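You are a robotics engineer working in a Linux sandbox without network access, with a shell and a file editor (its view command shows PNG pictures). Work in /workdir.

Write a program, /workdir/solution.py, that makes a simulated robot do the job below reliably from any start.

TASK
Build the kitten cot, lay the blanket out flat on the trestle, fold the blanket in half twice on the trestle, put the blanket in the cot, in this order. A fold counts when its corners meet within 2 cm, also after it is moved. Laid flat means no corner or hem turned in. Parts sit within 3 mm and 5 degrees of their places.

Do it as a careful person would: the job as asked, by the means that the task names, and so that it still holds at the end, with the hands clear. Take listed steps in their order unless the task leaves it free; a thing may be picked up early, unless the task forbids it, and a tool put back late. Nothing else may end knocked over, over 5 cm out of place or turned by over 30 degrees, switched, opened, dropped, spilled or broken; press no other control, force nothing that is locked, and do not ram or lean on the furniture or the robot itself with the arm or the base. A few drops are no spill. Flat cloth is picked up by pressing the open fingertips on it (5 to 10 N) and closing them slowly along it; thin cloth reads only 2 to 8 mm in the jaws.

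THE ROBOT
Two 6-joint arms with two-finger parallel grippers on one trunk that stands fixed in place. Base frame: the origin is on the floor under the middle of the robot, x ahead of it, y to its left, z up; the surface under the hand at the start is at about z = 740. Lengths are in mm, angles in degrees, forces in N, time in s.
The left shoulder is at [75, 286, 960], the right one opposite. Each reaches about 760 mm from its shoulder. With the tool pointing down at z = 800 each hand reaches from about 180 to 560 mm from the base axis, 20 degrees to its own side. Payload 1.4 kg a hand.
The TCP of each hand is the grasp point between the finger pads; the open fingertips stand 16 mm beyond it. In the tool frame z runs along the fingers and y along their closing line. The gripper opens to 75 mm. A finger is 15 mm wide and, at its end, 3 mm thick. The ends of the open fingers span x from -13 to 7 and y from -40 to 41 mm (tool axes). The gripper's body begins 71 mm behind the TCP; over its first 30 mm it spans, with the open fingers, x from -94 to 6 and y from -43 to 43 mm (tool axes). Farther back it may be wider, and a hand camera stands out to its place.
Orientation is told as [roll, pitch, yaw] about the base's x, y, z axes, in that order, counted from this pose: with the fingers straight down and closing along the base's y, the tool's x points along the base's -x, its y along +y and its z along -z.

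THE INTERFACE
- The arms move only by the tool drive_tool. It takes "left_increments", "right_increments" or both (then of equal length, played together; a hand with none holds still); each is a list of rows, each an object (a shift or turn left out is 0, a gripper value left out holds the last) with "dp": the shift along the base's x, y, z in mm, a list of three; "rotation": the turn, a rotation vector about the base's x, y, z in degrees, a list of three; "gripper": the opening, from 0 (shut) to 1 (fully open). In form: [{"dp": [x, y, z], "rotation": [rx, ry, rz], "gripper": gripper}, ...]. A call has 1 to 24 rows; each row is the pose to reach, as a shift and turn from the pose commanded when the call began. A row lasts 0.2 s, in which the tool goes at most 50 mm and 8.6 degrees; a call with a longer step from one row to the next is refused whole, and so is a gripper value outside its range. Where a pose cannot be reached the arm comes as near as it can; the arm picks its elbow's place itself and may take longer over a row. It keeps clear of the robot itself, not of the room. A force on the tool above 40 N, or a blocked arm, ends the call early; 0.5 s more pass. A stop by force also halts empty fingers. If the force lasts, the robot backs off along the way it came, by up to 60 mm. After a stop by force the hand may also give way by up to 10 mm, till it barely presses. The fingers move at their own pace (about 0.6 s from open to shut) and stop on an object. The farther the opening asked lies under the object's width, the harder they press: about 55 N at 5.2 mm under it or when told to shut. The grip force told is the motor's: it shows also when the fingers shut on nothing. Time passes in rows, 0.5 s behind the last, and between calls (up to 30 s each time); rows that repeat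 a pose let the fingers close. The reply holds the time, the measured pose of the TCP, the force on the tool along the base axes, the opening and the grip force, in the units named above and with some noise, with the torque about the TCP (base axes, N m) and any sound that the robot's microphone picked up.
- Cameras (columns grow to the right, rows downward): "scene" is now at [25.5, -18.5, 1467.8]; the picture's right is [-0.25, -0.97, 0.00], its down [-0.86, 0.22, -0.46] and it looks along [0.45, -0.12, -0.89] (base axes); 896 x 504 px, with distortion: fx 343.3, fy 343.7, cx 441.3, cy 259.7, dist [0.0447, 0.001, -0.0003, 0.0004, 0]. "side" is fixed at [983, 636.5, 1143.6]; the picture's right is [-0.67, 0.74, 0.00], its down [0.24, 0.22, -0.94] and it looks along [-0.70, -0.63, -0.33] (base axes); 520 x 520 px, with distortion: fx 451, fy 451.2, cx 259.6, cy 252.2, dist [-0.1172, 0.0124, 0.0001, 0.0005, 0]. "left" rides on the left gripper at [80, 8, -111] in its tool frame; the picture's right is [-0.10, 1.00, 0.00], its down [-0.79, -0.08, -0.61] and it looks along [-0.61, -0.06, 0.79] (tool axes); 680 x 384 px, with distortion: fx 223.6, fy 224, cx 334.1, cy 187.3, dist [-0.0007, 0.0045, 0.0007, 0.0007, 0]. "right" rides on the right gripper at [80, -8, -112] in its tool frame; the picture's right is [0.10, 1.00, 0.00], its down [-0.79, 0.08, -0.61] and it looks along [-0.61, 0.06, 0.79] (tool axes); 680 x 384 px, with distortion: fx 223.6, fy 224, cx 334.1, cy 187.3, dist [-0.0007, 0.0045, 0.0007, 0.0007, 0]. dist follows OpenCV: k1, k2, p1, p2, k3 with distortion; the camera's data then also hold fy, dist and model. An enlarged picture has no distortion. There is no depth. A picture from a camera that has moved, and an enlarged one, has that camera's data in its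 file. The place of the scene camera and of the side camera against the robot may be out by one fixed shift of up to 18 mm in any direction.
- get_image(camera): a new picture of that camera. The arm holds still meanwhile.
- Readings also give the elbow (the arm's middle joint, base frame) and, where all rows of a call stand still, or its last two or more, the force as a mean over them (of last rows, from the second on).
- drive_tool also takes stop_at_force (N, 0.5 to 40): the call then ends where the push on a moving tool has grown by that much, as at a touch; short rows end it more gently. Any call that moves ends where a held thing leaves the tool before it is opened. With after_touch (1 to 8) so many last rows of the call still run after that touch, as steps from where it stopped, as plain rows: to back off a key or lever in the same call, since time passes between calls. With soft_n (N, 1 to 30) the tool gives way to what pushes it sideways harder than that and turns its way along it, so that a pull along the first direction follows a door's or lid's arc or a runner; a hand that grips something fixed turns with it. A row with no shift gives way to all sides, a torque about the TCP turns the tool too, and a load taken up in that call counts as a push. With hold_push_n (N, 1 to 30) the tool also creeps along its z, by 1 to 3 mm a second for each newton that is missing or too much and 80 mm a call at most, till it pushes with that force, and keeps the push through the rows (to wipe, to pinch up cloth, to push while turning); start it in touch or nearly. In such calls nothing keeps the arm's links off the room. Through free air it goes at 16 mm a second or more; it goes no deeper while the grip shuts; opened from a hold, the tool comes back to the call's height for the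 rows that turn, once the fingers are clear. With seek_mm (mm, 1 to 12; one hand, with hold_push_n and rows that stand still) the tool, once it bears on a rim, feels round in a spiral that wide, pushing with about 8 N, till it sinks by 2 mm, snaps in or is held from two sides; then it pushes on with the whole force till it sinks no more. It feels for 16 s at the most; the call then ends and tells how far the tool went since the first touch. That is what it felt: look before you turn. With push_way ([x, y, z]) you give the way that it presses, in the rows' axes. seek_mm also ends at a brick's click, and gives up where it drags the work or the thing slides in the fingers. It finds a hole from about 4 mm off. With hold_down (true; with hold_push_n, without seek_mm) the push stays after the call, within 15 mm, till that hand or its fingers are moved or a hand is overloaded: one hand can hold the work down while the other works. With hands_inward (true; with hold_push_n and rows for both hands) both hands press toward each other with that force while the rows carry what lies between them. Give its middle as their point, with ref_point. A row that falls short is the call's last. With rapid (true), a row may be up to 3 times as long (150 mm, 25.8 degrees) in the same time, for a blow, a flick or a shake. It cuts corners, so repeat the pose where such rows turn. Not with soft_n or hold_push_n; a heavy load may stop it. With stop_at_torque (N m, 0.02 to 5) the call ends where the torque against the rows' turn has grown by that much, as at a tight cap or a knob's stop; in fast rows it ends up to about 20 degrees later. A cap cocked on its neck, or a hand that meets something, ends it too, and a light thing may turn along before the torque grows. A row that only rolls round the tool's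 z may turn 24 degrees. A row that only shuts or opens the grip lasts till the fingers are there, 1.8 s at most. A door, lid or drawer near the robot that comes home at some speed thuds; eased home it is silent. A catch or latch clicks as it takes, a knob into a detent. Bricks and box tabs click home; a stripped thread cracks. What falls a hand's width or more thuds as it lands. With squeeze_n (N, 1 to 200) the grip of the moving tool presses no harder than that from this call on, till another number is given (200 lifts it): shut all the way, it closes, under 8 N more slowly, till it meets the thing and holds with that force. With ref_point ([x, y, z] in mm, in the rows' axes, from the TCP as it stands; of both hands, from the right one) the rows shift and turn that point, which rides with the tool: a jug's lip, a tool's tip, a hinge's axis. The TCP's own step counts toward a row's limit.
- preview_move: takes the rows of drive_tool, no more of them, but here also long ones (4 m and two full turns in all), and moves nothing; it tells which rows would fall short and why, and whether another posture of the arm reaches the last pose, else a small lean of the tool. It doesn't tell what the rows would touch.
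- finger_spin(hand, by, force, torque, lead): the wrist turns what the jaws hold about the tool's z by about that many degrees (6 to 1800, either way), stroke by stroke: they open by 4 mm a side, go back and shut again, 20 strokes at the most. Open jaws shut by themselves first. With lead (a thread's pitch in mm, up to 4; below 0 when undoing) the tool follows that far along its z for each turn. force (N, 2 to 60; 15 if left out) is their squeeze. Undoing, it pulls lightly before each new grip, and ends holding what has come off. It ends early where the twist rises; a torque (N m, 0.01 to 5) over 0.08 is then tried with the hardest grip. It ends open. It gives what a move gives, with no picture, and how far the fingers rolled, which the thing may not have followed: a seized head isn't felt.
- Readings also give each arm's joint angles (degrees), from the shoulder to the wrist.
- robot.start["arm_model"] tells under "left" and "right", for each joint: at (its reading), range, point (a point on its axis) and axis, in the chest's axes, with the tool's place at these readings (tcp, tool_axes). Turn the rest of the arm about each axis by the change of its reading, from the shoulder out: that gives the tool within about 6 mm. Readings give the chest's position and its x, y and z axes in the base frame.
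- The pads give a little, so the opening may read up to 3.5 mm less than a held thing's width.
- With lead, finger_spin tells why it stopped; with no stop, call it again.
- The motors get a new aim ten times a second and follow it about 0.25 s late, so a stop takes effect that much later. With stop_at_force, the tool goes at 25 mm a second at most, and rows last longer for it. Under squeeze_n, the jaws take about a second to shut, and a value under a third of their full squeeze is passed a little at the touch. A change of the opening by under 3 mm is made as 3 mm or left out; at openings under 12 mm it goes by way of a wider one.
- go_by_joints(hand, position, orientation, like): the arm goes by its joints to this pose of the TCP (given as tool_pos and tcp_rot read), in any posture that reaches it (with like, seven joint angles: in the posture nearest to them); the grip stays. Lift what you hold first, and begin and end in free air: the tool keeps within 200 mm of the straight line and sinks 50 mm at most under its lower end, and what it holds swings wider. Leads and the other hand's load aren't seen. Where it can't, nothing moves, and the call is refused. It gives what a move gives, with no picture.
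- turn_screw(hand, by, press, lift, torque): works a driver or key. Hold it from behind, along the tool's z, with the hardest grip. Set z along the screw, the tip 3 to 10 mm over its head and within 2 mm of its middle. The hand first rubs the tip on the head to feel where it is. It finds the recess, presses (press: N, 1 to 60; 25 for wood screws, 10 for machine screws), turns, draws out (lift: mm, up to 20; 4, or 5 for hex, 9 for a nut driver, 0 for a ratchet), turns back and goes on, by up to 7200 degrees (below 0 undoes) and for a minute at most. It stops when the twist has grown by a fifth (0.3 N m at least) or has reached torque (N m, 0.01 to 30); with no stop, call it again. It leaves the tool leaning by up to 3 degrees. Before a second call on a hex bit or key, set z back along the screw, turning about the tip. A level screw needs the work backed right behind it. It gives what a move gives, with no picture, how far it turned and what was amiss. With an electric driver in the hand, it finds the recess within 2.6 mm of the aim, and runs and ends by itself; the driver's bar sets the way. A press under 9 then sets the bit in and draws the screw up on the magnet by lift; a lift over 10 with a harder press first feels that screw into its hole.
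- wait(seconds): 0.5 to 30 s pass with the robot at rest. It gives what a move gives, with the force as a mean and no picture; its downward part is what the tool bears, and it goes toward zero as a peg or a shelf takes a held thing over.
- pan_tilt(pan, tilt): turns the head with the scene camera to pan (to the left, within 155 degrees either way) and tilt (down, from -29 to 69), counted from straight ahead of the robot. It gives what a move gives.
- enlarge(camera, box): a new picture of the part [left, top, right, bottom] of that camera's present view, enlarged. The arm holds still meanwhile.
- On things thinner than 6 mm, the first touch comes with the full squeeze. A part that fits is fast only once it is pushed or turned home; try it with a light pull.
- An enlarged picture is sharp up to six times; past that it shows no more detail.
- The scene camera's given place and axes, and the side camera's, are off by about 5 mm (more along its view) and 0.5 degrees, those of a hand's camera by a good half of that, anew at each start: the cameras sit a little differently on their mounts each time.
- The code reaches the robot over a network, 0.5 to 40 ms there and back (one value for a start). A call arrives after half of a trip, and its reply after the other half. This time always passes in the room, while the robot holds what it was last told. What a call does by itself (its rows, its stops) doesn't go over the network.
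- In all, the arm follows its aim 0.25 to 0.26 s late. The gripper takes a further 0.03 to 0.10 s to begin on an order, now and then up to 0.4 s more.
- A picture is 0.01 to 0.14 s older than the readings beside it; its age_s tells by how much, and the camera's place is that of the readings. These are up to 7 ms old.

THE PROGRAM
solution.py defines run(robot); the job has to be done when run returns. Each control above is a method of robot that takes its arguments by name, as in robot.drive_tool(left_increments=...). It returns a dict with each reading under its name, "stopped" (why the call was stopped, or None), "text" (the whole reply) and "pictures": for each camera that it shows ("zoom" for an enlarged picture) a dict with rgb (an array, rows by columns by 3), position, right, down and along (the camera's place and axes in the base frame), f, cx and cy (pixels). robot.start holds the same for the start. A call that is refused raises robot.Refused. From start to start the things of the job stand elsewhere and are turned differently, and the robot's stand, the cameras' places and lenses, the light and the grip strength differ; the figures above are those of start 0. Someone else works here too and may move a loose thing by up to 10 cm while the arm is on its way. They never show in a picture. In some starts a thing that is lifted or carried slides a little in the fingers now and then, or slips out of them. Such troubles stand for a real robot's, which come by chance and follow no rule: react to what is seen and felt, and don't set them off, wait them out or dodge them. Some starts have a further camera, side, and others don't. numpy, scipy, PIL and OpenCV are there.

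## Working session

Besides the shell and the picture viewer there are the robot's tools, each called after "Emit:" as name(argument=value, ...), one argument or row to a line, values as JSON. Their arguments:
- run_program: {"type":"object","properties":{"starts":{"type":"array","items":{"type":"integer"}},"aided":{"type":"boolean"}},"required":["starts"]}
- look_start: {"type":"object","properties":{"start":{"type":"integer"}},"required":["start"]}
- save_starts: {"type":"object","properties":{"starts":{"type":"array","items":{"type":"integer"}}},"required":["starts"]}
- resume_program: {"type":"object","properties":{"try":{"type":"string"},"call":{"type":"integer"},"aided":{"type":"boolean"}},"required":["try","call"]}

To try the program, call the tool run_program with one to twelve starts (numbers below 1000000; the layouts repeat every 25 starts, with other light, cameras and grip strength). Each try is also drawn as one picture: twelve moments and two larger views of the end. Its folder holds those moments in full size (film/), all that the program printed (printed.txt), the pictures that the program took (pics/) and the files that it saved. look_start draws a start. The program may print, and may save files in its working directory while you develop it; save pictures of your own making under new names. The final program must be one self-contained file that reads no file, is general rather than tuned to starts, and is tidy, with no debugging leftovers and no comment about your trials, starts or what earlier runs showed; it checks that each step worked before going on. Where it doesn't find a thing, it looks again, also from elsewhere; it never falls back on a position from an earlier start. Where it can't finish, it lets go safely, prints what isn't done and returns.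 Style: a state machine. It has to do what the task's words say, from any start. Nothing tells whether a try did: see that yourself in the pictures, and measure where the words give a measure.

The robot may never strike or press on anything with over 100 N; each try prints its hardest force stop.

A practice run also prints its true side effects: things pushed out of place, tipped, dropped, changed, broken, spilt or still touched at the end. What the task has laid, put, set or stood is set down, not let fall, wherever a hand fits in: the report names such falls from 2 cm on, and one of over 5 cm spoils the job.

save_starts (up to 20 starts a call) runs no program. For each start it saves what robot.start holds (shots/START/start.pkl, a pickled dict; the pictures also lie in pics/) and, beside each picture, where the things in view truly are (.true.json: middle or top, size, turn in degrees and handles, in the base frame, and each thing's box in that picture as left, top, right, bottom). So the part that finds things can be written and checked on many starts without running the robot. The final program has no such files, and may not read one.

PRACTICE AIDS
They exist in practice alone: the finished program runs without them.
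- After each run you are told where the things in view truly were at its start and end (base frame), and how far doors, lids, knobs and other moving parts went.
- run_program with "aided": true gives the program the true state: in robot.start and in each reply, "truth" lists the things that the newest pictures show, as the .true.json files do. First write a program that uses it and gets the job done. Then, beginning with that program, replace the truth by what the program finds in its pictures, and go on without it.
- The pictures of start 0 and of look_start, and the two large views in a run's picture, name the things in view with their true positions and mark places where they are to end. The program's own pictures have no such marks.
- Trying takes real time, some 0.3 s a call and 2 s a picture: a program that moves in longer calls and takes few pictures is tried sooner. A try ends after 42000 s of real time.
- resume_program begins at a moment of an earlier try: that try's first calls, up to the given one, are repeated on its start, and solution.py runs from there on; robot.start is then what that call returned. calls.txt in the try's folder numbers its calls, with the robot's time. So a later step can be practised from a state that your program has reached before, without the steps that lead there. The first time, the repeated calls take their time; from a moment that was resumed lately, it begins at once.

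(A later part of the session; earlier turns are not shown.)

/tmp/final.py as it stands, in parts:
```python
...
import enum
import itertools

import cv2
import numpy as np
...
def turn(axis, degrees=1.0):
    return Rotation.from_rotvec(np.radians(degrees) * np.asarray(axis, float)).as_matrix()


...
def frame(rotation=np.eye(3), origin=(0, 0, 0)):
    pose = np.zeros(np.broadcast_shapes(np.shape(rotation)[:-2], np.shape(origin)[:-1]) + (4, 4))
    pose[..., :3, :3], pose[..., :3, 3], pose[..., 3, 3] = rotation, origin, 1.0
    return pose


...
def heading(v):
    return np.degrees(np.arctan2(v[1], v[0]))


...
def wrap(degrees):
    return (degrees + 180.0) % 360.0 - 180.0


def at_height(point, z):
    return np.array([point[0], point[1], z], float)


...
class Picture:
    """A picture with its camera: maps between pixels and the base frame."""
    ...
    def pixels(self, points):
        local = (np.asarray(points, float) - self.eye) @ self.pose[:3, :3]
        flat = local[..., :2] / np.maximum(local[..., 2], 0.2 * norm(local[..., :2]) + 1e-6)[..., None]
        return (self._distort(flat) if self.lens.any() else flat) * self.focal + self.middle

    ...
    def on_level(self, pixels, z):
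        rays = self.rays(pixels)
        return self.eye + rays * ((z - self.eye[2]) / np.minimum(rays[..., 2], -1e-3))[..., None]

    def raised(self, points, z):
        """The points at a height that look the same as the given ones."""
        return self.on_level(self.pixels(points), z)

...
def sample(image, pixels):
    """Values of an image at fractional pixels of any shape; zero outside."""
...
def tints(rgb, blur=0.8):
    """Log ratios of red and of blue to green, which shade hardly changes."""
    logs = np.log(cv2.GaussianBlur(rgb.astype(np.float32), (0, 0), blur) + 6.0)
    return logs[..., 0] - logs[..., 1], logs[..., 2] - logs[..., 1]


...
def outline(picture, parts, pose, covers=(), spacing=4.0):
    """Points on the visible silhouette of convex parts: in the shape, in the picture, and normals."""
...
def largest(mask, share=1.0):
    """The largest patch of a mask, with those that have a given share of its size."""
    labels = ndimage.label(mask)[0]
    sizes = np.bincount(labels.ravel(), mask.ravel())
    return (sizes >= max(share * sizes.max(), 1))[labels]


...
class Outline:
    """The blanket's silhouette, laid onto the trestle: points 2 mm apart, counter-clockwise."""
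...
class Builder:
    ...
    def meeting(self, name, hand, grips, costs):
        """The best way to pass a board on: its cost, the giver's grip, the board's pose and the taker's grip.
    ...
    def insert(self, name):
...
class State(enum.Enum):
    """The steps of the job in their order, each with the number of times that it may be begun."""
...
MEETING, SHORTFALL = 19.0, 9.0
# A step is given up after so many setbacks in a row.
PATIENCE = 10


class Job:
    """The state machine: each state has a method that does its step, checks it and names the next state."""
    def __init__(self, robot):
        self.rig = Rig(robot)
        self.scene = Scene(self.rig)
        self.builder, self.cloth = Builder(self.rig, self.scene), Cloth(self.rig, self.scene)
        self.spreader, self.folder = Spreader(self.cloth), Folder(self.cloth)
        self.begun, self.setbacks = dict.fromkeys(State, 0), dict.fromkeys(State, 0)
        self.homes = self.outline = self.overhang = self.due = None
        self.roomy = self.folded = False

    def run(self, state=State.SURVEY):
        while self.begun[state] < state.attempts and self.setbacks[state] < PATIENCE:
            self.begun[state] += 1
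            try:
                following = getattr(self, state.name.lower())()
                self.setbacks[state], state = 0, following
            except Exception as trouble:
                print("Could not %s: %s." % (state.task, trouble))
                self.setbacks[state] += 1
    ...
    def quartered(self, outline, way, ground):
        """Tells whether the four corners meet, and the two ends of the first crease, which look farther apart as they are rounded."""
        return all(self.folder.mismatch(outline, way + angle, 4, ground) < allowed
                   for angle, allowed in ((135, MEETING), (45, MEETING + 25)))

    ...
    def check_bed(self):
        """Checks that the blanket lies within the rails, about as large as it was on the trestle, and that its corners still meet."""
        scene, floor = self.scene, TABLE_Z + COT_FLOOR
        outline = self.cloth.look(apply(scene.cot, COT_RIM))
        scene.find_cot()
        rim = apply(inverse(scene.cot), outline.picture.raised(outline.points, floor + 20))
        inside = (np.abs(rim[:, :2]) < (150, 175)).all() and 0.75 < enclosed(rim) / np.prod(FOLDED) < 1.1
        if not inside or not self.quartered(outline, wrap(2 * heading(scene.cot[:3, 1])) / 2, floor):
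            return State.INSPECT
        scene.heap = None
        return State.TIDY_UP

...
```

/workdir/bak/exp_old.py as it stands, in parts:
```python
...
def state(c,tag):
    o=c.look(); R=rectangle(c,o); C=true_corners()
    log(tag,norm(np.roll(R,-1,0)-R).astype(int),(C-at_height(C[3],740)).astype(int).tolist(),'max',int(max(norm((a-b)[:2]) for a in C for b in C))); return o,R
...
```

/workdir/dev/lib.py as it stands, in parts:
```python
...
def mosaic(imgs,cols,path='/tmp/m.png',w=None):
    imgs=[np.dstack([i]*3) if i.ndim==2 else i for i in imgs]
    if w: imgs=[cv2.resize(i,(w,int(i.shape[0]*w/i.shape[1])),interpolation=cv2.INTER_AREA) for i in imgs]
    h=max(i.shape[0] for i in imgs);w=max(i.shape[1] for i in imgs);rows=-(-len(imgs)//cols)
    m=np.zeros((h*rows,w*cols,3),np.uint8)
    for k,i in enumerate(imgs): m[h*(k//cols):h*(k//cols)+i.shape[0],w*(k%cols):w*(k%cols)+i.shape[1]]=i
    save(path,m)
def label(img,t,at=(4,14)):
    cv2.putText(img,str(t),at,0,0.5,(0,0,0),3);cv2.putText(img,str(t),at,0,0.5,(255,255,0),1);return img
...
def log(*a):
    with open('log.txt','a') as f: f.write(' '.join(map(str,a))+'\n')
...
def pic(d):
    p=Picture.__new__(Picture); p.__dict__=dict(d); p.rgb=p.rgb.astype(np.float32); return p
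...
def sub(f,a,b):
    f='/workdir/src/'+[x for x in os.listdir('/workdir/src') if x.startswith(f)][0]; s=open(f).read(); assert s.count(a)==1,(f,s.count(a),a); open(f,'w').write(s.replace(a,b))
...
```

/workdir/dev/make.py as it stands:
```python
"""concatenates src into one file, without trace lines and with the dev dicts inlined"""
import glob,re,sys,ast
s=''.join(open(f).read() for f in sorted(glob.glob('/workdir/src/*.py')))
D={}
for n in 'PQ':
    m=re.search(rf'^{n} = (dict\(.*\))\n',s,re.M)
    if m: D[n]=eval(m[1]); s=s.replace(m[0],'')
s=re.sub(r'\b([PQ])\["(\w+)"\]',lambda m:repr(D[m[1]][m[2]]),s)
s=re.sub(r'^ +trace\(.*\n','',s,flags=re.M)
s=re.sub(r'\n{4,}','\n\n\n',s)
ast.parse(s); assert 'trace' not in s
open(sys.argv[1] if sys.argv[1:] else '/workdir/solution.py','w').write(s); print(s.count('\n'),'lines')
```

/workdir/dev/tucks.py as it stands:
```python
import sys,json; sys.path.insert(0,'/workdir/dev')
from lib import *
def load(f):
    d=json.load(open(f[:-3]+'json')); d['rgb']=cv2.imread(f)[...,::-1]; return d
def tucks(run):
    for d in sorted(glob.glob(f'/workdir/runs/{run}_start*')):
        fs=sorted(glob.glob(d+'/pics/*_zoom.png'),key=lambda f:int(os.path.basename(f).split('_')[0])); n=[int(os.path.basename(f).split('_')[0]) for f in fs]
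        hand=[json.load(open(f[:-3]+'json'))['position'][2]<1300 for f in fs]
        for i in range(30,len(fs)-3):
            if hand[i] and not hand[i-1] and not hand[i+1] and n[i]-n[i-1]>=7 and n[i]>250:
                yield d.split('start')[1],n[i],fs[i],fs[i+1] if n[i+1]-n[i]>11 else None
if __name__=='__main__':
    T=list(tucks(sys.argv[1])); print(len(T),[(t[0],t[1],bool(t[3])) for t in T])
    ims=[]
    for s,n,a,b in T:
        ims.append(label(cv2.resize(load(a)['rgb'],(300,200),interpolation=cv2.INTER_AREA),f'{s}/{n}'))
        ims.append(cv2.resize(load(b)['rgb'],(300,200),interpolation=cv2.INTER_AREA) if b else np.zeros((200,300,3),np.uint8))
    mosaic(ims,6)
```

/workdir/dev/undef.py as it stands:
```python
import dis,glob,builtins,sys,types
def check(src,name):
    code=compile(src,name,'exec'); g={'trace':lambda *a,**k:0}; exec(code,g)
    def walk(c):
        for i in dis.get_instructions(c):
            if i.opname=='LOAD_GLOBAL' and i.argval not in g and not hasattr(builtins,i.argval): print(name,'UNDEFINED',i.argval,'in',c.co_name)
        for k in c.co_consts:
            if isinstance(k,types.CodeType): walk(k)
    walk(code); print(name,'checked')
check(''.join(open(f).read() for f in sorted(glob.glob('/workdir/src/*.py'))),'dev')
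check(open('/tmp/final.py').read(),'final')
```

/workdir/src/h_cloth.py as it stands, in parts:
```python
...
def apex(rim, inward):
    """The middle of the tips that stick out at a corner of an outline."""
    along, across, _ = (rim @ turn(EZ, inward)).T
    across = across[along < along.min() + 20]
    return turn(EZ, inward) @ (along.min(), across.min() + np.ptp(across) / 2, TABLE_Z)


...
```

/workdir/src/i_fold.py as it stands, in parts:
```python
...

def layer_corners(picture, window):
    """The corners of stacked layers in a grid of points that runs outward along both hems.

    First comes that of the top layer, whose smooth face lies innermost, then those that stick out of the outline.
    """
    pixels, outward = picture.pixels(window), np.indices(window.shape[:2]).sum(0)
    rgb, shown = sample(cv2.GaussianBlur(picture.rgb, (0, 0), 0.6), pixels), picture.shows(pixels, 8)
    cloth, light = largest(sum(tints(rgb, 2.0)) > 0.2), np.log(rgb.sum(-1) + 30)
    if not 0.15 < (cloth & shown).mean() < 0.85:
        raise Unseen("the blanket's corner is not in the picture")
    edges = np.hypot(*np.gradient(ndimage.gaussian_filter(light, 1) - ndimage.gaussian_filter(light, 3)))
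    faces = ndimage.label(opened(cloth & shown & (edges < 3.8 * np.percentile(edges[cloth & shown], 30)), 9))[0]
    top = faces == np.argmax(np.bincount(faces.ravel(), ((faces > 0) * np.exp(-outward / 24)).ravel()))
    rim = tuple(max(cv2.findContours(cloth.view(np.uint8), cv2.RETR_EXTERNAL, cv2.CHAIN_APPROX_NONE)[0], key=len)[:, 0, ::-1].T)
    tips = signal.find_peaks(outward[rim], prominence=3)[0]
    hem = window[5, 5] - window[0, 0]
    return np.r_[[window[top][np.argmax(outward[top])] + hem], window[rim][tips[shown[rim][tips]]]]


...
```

View /tmp/m.png

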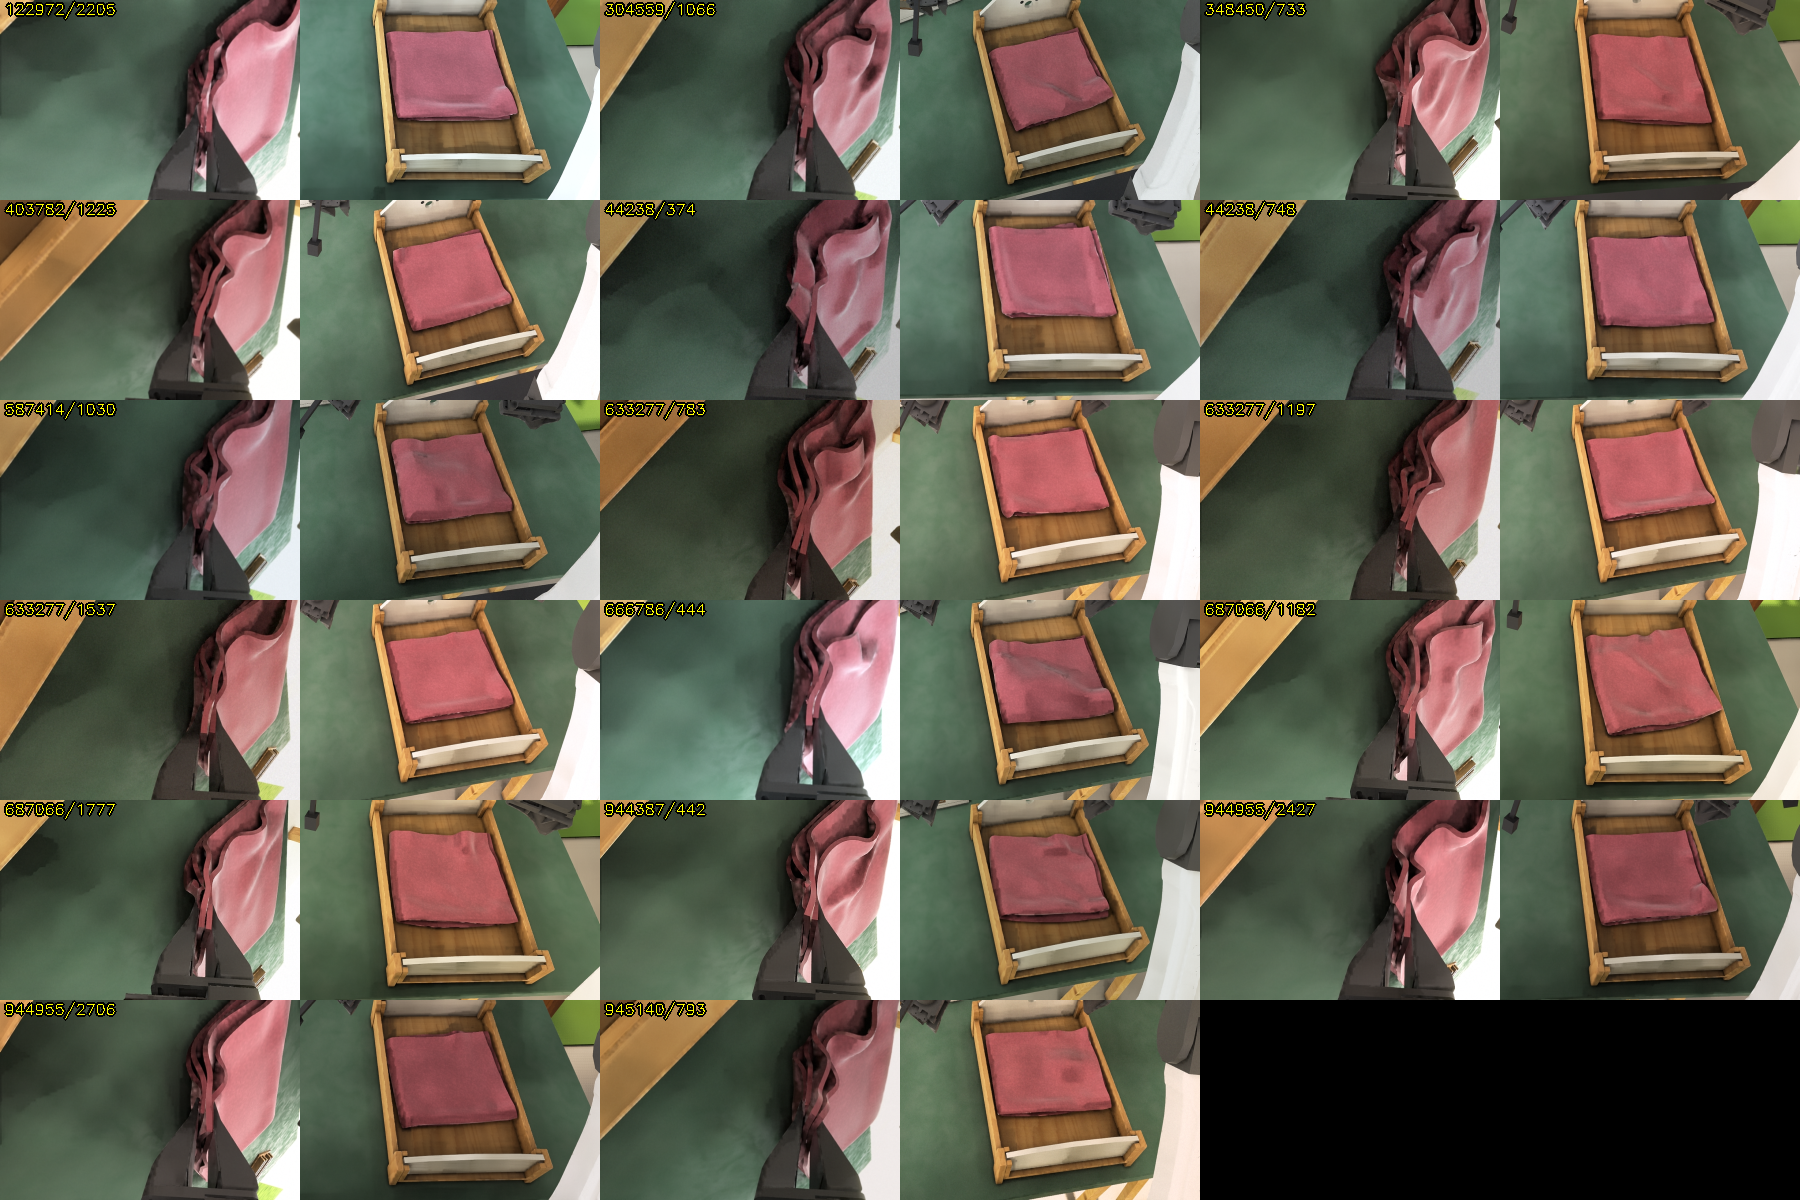

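```bash
cd /workdir && grep -n "class Outline" -A22 src/*.py | cut -c1-190; grep -n "    def look" -A22 src/h_cloth.py | cut -c1-190; grep -n "^def apex" -A8 src/*.py; grep -n "^def corner_nip" -A8 src/*.py; cat > dev/beds.py <<'EOF'
import sys; sys.path.insert(0,'/workdir/dev')
from tucks import *
def beds():
    for s,n,a,b in tucks(136):
        if b: yield f'{s}/{n}',Picture(load(b)),s in('587414','666786')
    for d in sorted(glob.glob('/workdir/runs/13[123]_start*')):
        L=open(d+'/log.txt').read(); ns=[int(x) for x in re.findall(r'\[(\d+) [^\]]*\] STATE CHECK_BED',L)]
        for n in ns:
            f=f'{d}/z{n:04d}.pkl'
            if os.path.exists(f):
                tag,ps,R,C=pickle.load(open(f,'rb')); yield d[-3:]+f'/{n}',pic(ps[0]),False
import re
def rim_of(p):
    m=largest(sum(tints(p.rgb,2.0))>0.3); c=max(cv2.findContours(m.view(np.uint8),cv2.RETR_EXTERNAL,cv2.CHAIN_APPROX_NONE)[0],key=len)[:,0]
    return p.on_level(c,788)
if __name__=='__main__':
    out=[];ims=[]
    for name,p,bad in beds():
        rim=rim_of(p); K=np.array([apex(rim,a) for a in (-135,135,-45,45)])  # far left, far right, near left, near right
        u,v=np.meshgrid(np.linspace(0,1,265),np.linspace(0,1,205)); W=np.dstack([(1-u)*(1-v),u*(1-v),(1-u)*v,u*v])@K; W[...,2]=788
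        rgb=sample(cv2.GaussianBlur(p.rgb,(0,0),.8),p.pixels(W)); out.append((name,rgb,bad))
        l=np.log(cv2.GaussianBlur(rgb,(0,0),2)+5); l=l-np.median(l,(0,1))
        ims.append(label(np.ascontiguousarray(np.clip(128+l*500,0,255).astype(np.uint8))[::1,::1],name+('BAD' if bad else '')))
    pickle.dump(out,open('/tmp/beds.pkl','wb')); print(len(out)); mosaic([cv2.resize(i,(228,176)) for i in ims],8)
EOF
rm -f /tmp/m.png; python3 dev/beds.py
```

```text
src/e_survey.py:36:class Outline:
src/e_survey.py-37-    """The blanket's silhouette, laid onto the trestle: points 2 mm apart, counter-clockwise."""
src/e_survey.py-38-
src/e_survey.py-39-    def __init__(self, picture, on_table, needed=True, level=TABLE_Z + 4):
src/e_survey.py-40-        self.picture, self.points = picture, np.zeros((0, 3))
src/e_survey.py-41-        mask = opened(colour_masks(picture)["cloth"], 3).view(np.uint8)
src/e_survey.py-42-        mask = cv2.morphologyEx(mask, cv2.MORPH_CLOSE, np.ones((3, 3), np.uint8))
src/e_survey.py-43-        rims = [picture.on_level(rim[:, 0], level) for rim in
src/e_survey.py-44-                cv2.findContours(mask, cv2.RETR_EXTERNAL, cv2.CHAIN_APPROX_NONE)[0] if len(rim) > 60]
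src/e_survey.py-45-        rims = [rim for rim in rims if on_table(rim).mean() > 0.5 and abs(enclosed(rim)) > 8000]
src/e_survey.py-46-        if rims:
src/e_survey.py-47-            rim = max(rims, key=lambda rim: abs(enclosed(rim)))
src/e_survey.py-48-            rim = ndimage.gaussian_filter1d(rim if enclosed(rim) > 0 else rim[::-1], 1.5, axis=0, mode="wrap")
src/e_survey.py-49-            rim = np.r_[rim, rim[:1]]
src/e_survey.py-50-            run = np.r_[0, np.cumsum(norm(np.diff(rim, axis=0)))]
src/e_survey.py-51-            self.points = np.stack([np.interp(np.arange(0, run[-1] - 1, 2.0), run, c) for c in rim.T], 1)
src/e_survey.py-52-            self.area = enclosed(self.points)
src/e_survey.py-53-            self.outward = np.cross(unit(np.roll(self.points, -3, 0) - np.roll(self.points, 3, 0)), EZ)
src/e_survey.py-54-        elif needed:
src/e_survey.py-55-            raise Unseen("the blanket is not in sight")
src/e_survey.py-56-
src/e_survey.py-57-    def tips(self):
src/e_survey.py-58-        """The points where the outline sticks out, the most corner-like first."""
102:    def look(self, region=None):
103-        if region is None:
104-            region = apply(self.spot, HEM * (1.1, 1.1, 1))
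105-        self.scene.expect_blanket(region)
106-        self.scene.step_aside([hand for hand in HANDS if hand not in self.flips], region)
107-        outline = self.scene.find_blanket()
108-        trace("blanket", outline.area / LONG / SHORT, outline=outline)
109-        return outline
110-
111-    def plan(self, stations, flips=None):
112-        cost, paths, flips = plan_paths(self.rig, stations, self.scene.boxes("table", "blanket"), flips,
113-                                        any(hand not in stations for hand in self.flips))
114-        if not np.isfinite(cost):
115-            raise Trouble("the blanket is out of reach")
116-        for hand in paths:
117-            if OTHER[hand] not in {**paths, **self.flips} and not self.pinning:
118-                self.scene.make_way(hand, paths[hand])
119-        return paths, flips
120-
121-    def effort(self, nips, later=None):
122-        return plan_paths(self.rig, approaches(nips, later), self.scene.boxes("table", "blanket"), None,
123-                          any(hand not in nips for hand in self.flips))[0]
124-
src/h_cloth.py:53:def apex(rim, inward):
src/h_cloth.py-54-    """The middle of the tips that stick out at a corner of an outline."""
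src/h_cloth.py-55-    along, across, _ = (rim @ turn(EZ, inward)).T
src/h_cloth.py-56-    across = across[along < along.min() + 20]
src/h_cloth.py-57-    return turn(EZ, inward) @ (along.min(), across.min() + np.ptp(across) / 2, TABLE_Z)
src/h_cloth.py-58-
src/h_cloth.py-59-
src/h_cloth.py-60-def corner_nip(point, inward, depth=44, **options):
src/h_cloth.py-61-    return Nip(point + depth * toward(inward), inward, depth + 14, **options)
src/h_cloth.py:60:def corner_nip(point, inward, depth=44, **options):
src/h_cloth.py-61-    return Nip(point + depth * toward(inward), inward, depth + 14, **options)
src/h_cloth.py-62-
src/h_cloth.py-63-
src/h_cloth.py-64-def approaches(nips, later):
src/h_cloth.py-65-    return {hand: nip.stations() + (later[hand] if later else []) for hand, nip in nips.items()}
src/h_cloth.py-66-
src/h_cloth.py-67-
src/h_cloth.py-68-class Cloth:
36
```

View /tmp/m.png

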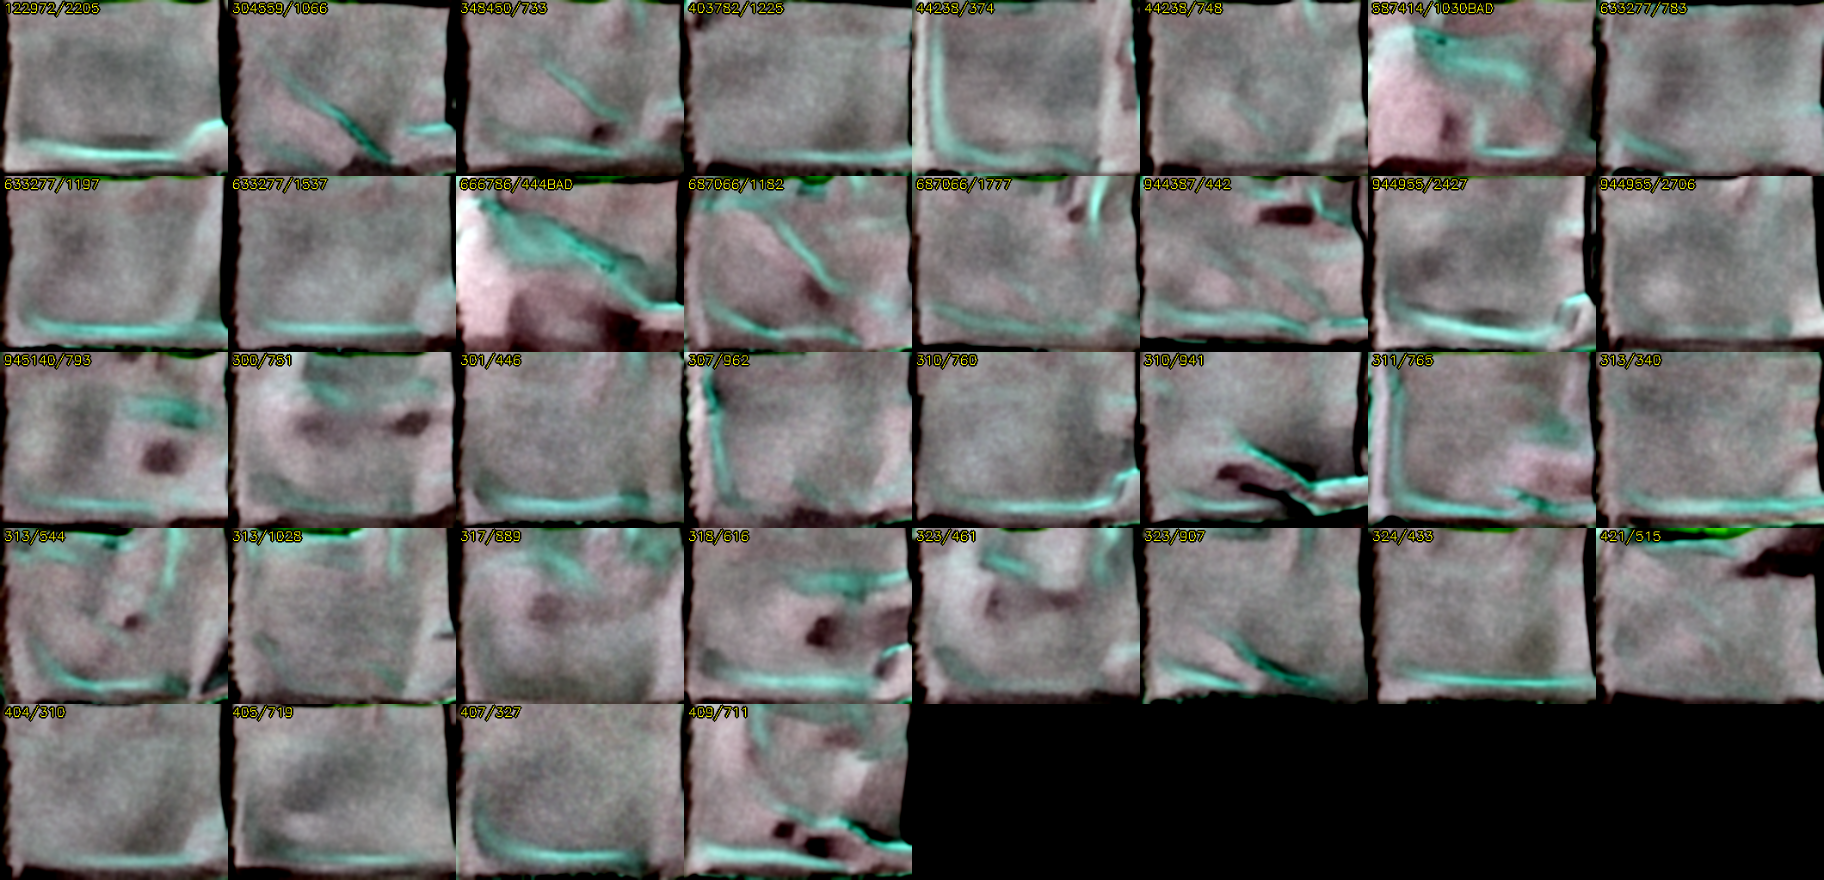

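```bash
cd /workdir && cat > /tmp/e.py <<'EOF'
import sys; sys.path.insert(0,'/workdir/dev')
from lib import *
sub('i','''def layer_corners(picture, window):''','''def ridge(outline, way, level):
    """How clearly a ridge runs out from the corner where the two creases meet, as it does over a layer that is turned under.

    The cloth looks paler on the slope that faces away from the camera.
    """
    rim = outline.picture.raised(outline.points, level)
    closed, *ends = (at_height(apex(rim, way + angle), level) for angle in (-135, 135, -45))
    window = closed + np.dstack(np.meshgrid(np.linspace(0.17, 0.62, 120), np.linspace(0.1, 0.62, 105))) @ (ends - closed)
    red, _ = tints(sample(cv2.GaussianBlur(outline.picture.rgb, (0, 0), 0.8), outline.picture.pixels(window)), 3.0)
    return np.percentile(1 - red.min(0) / np.percentile(red, 80, 0), 35)


def layer_corners(picture, window):''')
EOF
python3 /tmp/e.py; cat > /tmp/t.py <<'EOF'
import sys; sys.path.insert(0,'/workdir/dev')
from beds import *
import types
r=[]
for name,p,bad in beds():
    o=types.SimpleNamespace(picture=p,points=p.raised(rim_of(p),744)); r.append((ridge(o,0,788),name,bad))
for x in sorted(r): print('%.3f'%x[0],*x[1:])
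EOF
python3 /tmp/t.py; sed -n 10,52p src/h_cloth.py | cut -c1-170; sed -n '/    def pinch/,/    def carry/p' src/h_cloth.py | cut -c1-170 | head -70
```

```text
0.016 633277/1197 False
0.016 403782/1225 False
0.016 44238/374 False
0.017 301/446 False
0.018 407/327 False
0.019 633277/783 False
0.019 311/765 False
0.020 633277/1537 False
0.021 944955/2706 False
0.021 122972/2205 False
0.022 404/310 False
0.023 318/616 False
0.024 324/433 False
0.025 687066/1777 False
0.025 944955/2427 False
0.026 945140/793 False
0.026 323/907 False
0.027 310/760 False
0.027 44238/748 False
0.028 405/719 False
0.028 313/340 False
0.029 307/962 False
0.037 310/941 False
0.046 348450/733 False
0.071 944387/442 False
0.071 409/711 False
0.071 313/1028 False
0.074 304559/1066 False
0.088 323/461 False
0.096 300/751 False
0.135 313/544 False
0.137 317/889 False
0.163 421/515 False
0.204 687066/1182 False
0.269 587414/1030 True
0.290 666786/444 True


def trailing(length, laid, friction=0.3):
    """How far beyond a cloth's free end, and how high, it is held so that a part of it lies taut."""
    pull, hanging = friction * laid + 1e-3, length - laid
    return laid + pull * np.arcsinh(hanging / pull), np.hypot(hanging, pull) - pull


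class Nip:
    """Where the fingers are to meet on the cloth, and from how far before and beyond that point along a heading.

    The finger beyond stands higher by a step, on the layers that the finger before is to scoop off the trestle.
    """

    flips = 0, 1

    def __init__(self, point, closing, before, beyond=0.0, care=(1, 0.7, 4), step=0.0, level=TABLE_Z):
        self.point, self.closing, self.care, self.step = at_height(point, level), closing, care, step
        self.opening, self.back, self.up = before + beyond, (before - beyond) / 2, 2 + 0.8 * step * before / (before + beyond)

    def facing(self, way):
        """Counts the closing line from that end which is nearer to a heading, so that the cloth isn't twisted."""
        if abs(wrap(self.closing - way)) > 90:
            self.closing, self.back, self.step = self.closing + 180, -self.back, -self.step
        return self

    def nod(self, opening):
        return np.degrees(np.arcsin(self.step / max(opening, abs(self.step) + P["floor"])))

    def stations(self):
        """Above the cloth, open on it, and shut."""
        first, last = self.nod(self.opening), self.nod(0)
        return [Station(self.point + 85 * EZ, self.closing, first, (0.4, 0.2, 0.4), FREE, self.opening, 6, self.back, drop=60),
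                Station(self.point + self.up * EZ, self.closing, first, self.care, pinching(first), self.opening, 4, self.back, 0),
                Station(self.point + self.up * EZ, self.closing, last, self.care, pinching(last), 20, 2, self.back / 2, 0, flips=self.flips)]

    def shutting(self, start, end, share):
        """The hand's pose, between the open and the shut one, when the jaws have gone a share of their way."""
        first, now, last = (self.nod(opening * self.opening) for opening in (1, 1 - share, 0))
        pose, follow = (blend(start, end, (now - first) / (last - first)), (1.1, 1.1, 0.5)) if self.step else (start, 0.5)
        return shift(tip(start) + (self.point - tip(start)) * follow * share - tip(pose)) @ pose


    def pinch(self, nips, later=None):
        """Presses the open fingertips on the cloth, closes them slowly and lifts; later are stations to go on to."""
        rig = self.rig
        paths, flips = self.plan(approaches(nips, later))
        downs = {hand: path[1] for hand, path in paths.items()}
        rig.travel({hand: path[0] for hand, path in paths.items()}, self.scene.boxes(),
                   {hand: nip.opening for hand, nip in nips.items()}, more=True)
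        rig.move({hand: shift(22 * EZ) @ pose for hand, pose in downs.items()})
        rig.move(downs, bias=rig.sag(nips), more=True)
        free = {hand: rig.bias[hand] for hand in nips}

        def pressing():
            return {hand: free[hand] + rig.lean(hand, -P["press"] * EZ) for hand in nips}

        rig.stay(nips, bias=pressing(), rows=2)
        trace("pressed", [(tip(rig.pose(h)) - tip(rig.goal[h]), rig.goal[h][:3, 2]) for h in nips], peek=(self, nips))
        with contextlib.suppress(Stopped):
            for shares in itertools.pairwise(np.linspace(0, 1, 5)):
                rig.move({hand: nip.shutting(*paths[hand][1:3], shares[1]) for hand, nip in nips.items()},
                         {hand: nip.opening * np.subtract(1, shares) for hand, nip in nips.items()},
                         bias=pressing(), rows=2, more=shares[1] < 1)
                trace("closing", peek=(self, nips), quiet=not PEEK)
        with contextlib.suppress(Stopped):
            if any(rig.opening[hand] for hand in nips):
                rig.stay(nips, dict.fromkeys(nips, 0))
        with contextlib.suppress(Stopped):
            rig.move({hand: shift(45 * EZ) @ rig.goal[hand] for hand in nips}, bias=free, pace=0.5)
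        trace("pinched", [(h[0], rig.gap(h), (tip(rig.pose(h)) - nips[h].point).astype(int)) for h in nips], grips=(rig, nips))
        self.flips.update({hand: flips[hand] for hand in nips if 0.8 < rig.gap(hand) < 35 and not rig.opening[hand]})
        return all(hand in self.flips for hand in nips)

    def carry(self, stations, **options):
```

```bash
cd /workdir && cat > /tmp/e.py <<'EOF'
import sys; sys.path.insert(0,'/workdir/dev')
from lib import *
sub('j','''        if not inside or not self.quartered(outline, wrap(2 * heading(scene.cot[:3, 1])) / 2, floor):
''','''        way = wrap(2 * heading(scene.cot[:3, 1])) / 2
        if not inside or ridge(outline, way, floor + 20) > 0.11 or not self.quartered(outline, way, floor):
''')
sub('j','''"""Checks that the blanket lies within the rails, about as large as it was on the trestle, and that its corners still meet."""''',
'''"""Checks that the blanket lies within the rails at its full size, with no layer turned under and its corners still meeting."""''')
EOF
python3 /tmp/e.py && python3 dev/make.py /tmp/final.py && python3 dev/undef.py && python3 dev/lint.py /tmp/final.py | head -3; diff bak/solution_final1.py /tmp/final.py; cat > /tmp/t.py <<'EOF'
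import sys,types; sys.path[:0]=['/workdir/dev','/tmp']
import tucks, numpy as np, final as F
for s,n,a,b in tucks.tucks(136):
    p=F.Picture(tucks.load(b)); o=F.Outline(p,lambda r:np.ones(len(r),bool))
    rim=p.raised(o.points,788); K=[F.apex(rim,a) for a in (-135,135,-45,45)]; way=F.heading(K[0]+K[1]-K[2]-K[3])
    cot=F.frame(F.turn(F.EZ,way-90),np.mean(K,0))
    job=types.SimpleNamespace(scene=types.SimpleNamespace(cot=cot,find_cot=lambda:0),cloth=types.SimpleNamespace(look=lambda r:o),quartered=lambda *a:True)
    print(s,n,'%.3f'%F.ridge(o,way,788),F.Job.check_bed(job).name)
EOF
python3 /tmp/t.py
```

```text
2872 lines
dev UNDEFINED PEEK in pinch
dev UNDEFINED why in run
dev checked
final checked
lines >120 117 >140 2 max 142
2242         """Gives up a hold for the free corner from which a long hem runs to the other hand; names the hand that does so.
2329     """How clearly a ridge runs out from the corner where the two creases meet, as it does over a layer that is turned under.
2327a2328,2339
> def ridge(outline, way, level):
>     """How clearly a ridge runs out from the corner where the two creases meet, as it does over a layer that is turned under.
> 
>     The cloth looks paler on the slope that faces away from the camera.
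>     """
>     rim = outline.picture.raised(outline.points, level)
>     closed, *ends = (at_height(apex(rim, way + angle), level) for angle in (-135, 135, -45))
>     window = closed + np.dstack(np.meshgrid(np.linspace(0.17, 0.62, 120), np.linspace(0.1, 0.62, 105))) @ (ends - closed)
>     red, _ = tints(sample(cv2.GaussianBlur(outline.picture.rgb, (0, 0), 0.8), outline.picture.pixels(window)), 3.0)
>     return np.percentile(1 - red.min(0) / np.percentile(red, 80, 0), 35)
> 
> 
2828c2840
<         """Checks that the blanket lies within the rails, about as large as it was on the trestle, and that its corners still meet."""
---
>         """Checks that the blanket lies within the rails at its full size, with no layer turned under and its corners still meeting."""
2834c2846,2847
<         if not inside or not self.quartered(outline, wrap(2 * heading(scene.cot[:3, 1])) / 2, floor):
---
>         way = wrap(2 * heading(scene.cot[:3, 1])) / 2
>         if not inside or ridge(outline, way, floor + 20) > 0.11 or not self.quartered(outline, way, floor):
122972 2205 0.021 TIDY_UP
304559 1066 0.075 TIDY_UP
348450 733 0.046 TIDY_UP
403782 1225 0.016 TIDY_UP
44238 374 0.017 TIDY_UP
44238 748 0.027 TIDY_UP
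587414 1030 0.270 INSPECT
633277 783 0.020 TIDY_UP
633277 1197 0.016 TIDY_UP
633277 1537 0.019 TIDY_UP
666786 444 0.290 INSPECT
687066 1182 0.203 INSPECT
687066 1777 0.024 TIDY_UP
944387 442 0.069 TIDY_UP
944955 2427 0.025 TIDY_UP
944955 2706 0.021 TIDY_UP
945140 793 0.025 TIDY_UP
```

```bash
cd /workdir && grep -n "r={" dev/lib.py | cut -c1-200; cat > /tmp/e.py <<'EOF'
import sys; sys.path.insert(0,'/workdir/dev')
from lib import *
sub('a','import itertools\n','import itertools\nimport time\n')
sub('j','''# A step is given up after so many setbacks in a row.
PATIENCE = 10
''','''# A step is given up after so many setbacks in a row, and the blanket isn't laid out anew after so many seconds.
PATIENCE, TIME_ALLOWED = 10, 39000
''')
sub('j','''        self.roomy = self.folded = False

    def run(self, state=State.SURVEY):
        while self.begun[state] < state.attempts and self.setbacks[state] < PATIENCE:
''','''        self.roomy = self.folded = False
        self.deadline = time.time() + TIME_ALLOWED

    def may_begin(self, state):
        late = state is State.SPREAD and time.time() > self.deadline
        return self.begun[state] < state.attempts and self.setbacks[state] < PATIENCE and not late

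    def run(self, state=State.SURVEY):
        while self.may_begin(state):
''')
EOF
python3 /tmp/e.py && python3 dev/make.py /tmp/final.py && python3 dev/undef.py && python3 dev/lint.py /tmp/final.py | head -1 && cp /tmp/final.py bak/solution_final2.py && cp -r src bak/src_z && sed 's/^PATIENCE, TIME_ALLOWED = 10, 39000/PATIENCE, TIME_ALLOWED = 10, 20400/' /tmp/final.py > solution.py; diff solution.py bak/solution_final2.py; python3 -c "
import random
s=[random.SystemRandom().randrange(5000,1000000) for _ in range(12)]
print(s,[n%25 for n in s])" | tee -a dev/final_starts.txt; df -h . | tail -1
```

```text
134:    log(f'[{s.n} t={s.t} r={time.time()-s.t0:.0f}]',*map(fmt,a),tag)
2878 lines
dev UNDEFINED PEEK in pinch
dev UNDEFINED why in run
dev checked
final checked
lines >120 117 >140 2 max 142
2656c2656
< PATIENCE, TIME_ALLOWED = 10, 20400
---
> PATIENCE, TIME_ALLOWED = 10, 39000
[839484, 272614, 131871, 887116, 247176, 127979, 314623, 322983, 133627, 426826, 458198, 336559] [9, 14, 21, 16, 1, 4, 23, 8, 2, 1, 23, 9]
/dev/vda        252G  8.6G   73G  11% /
```

```bash
cd /workdir && diff solution.py bak/solution_final2.py; wc -l solution.py; grep -n "TIME_ALLOWED" solution.py
```

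```text
2656c2656
< PATIENCE, TIME_ALLOWED = 10, 20400
---
> PATIENCE, TIME_ALLOWED = 10, 39000
2878 solution.py
2656:PATIENCE, TIME_ALLOWED = 10, 20400
2670:        self.deadline = time.time() + TIME_ALLOWED
```

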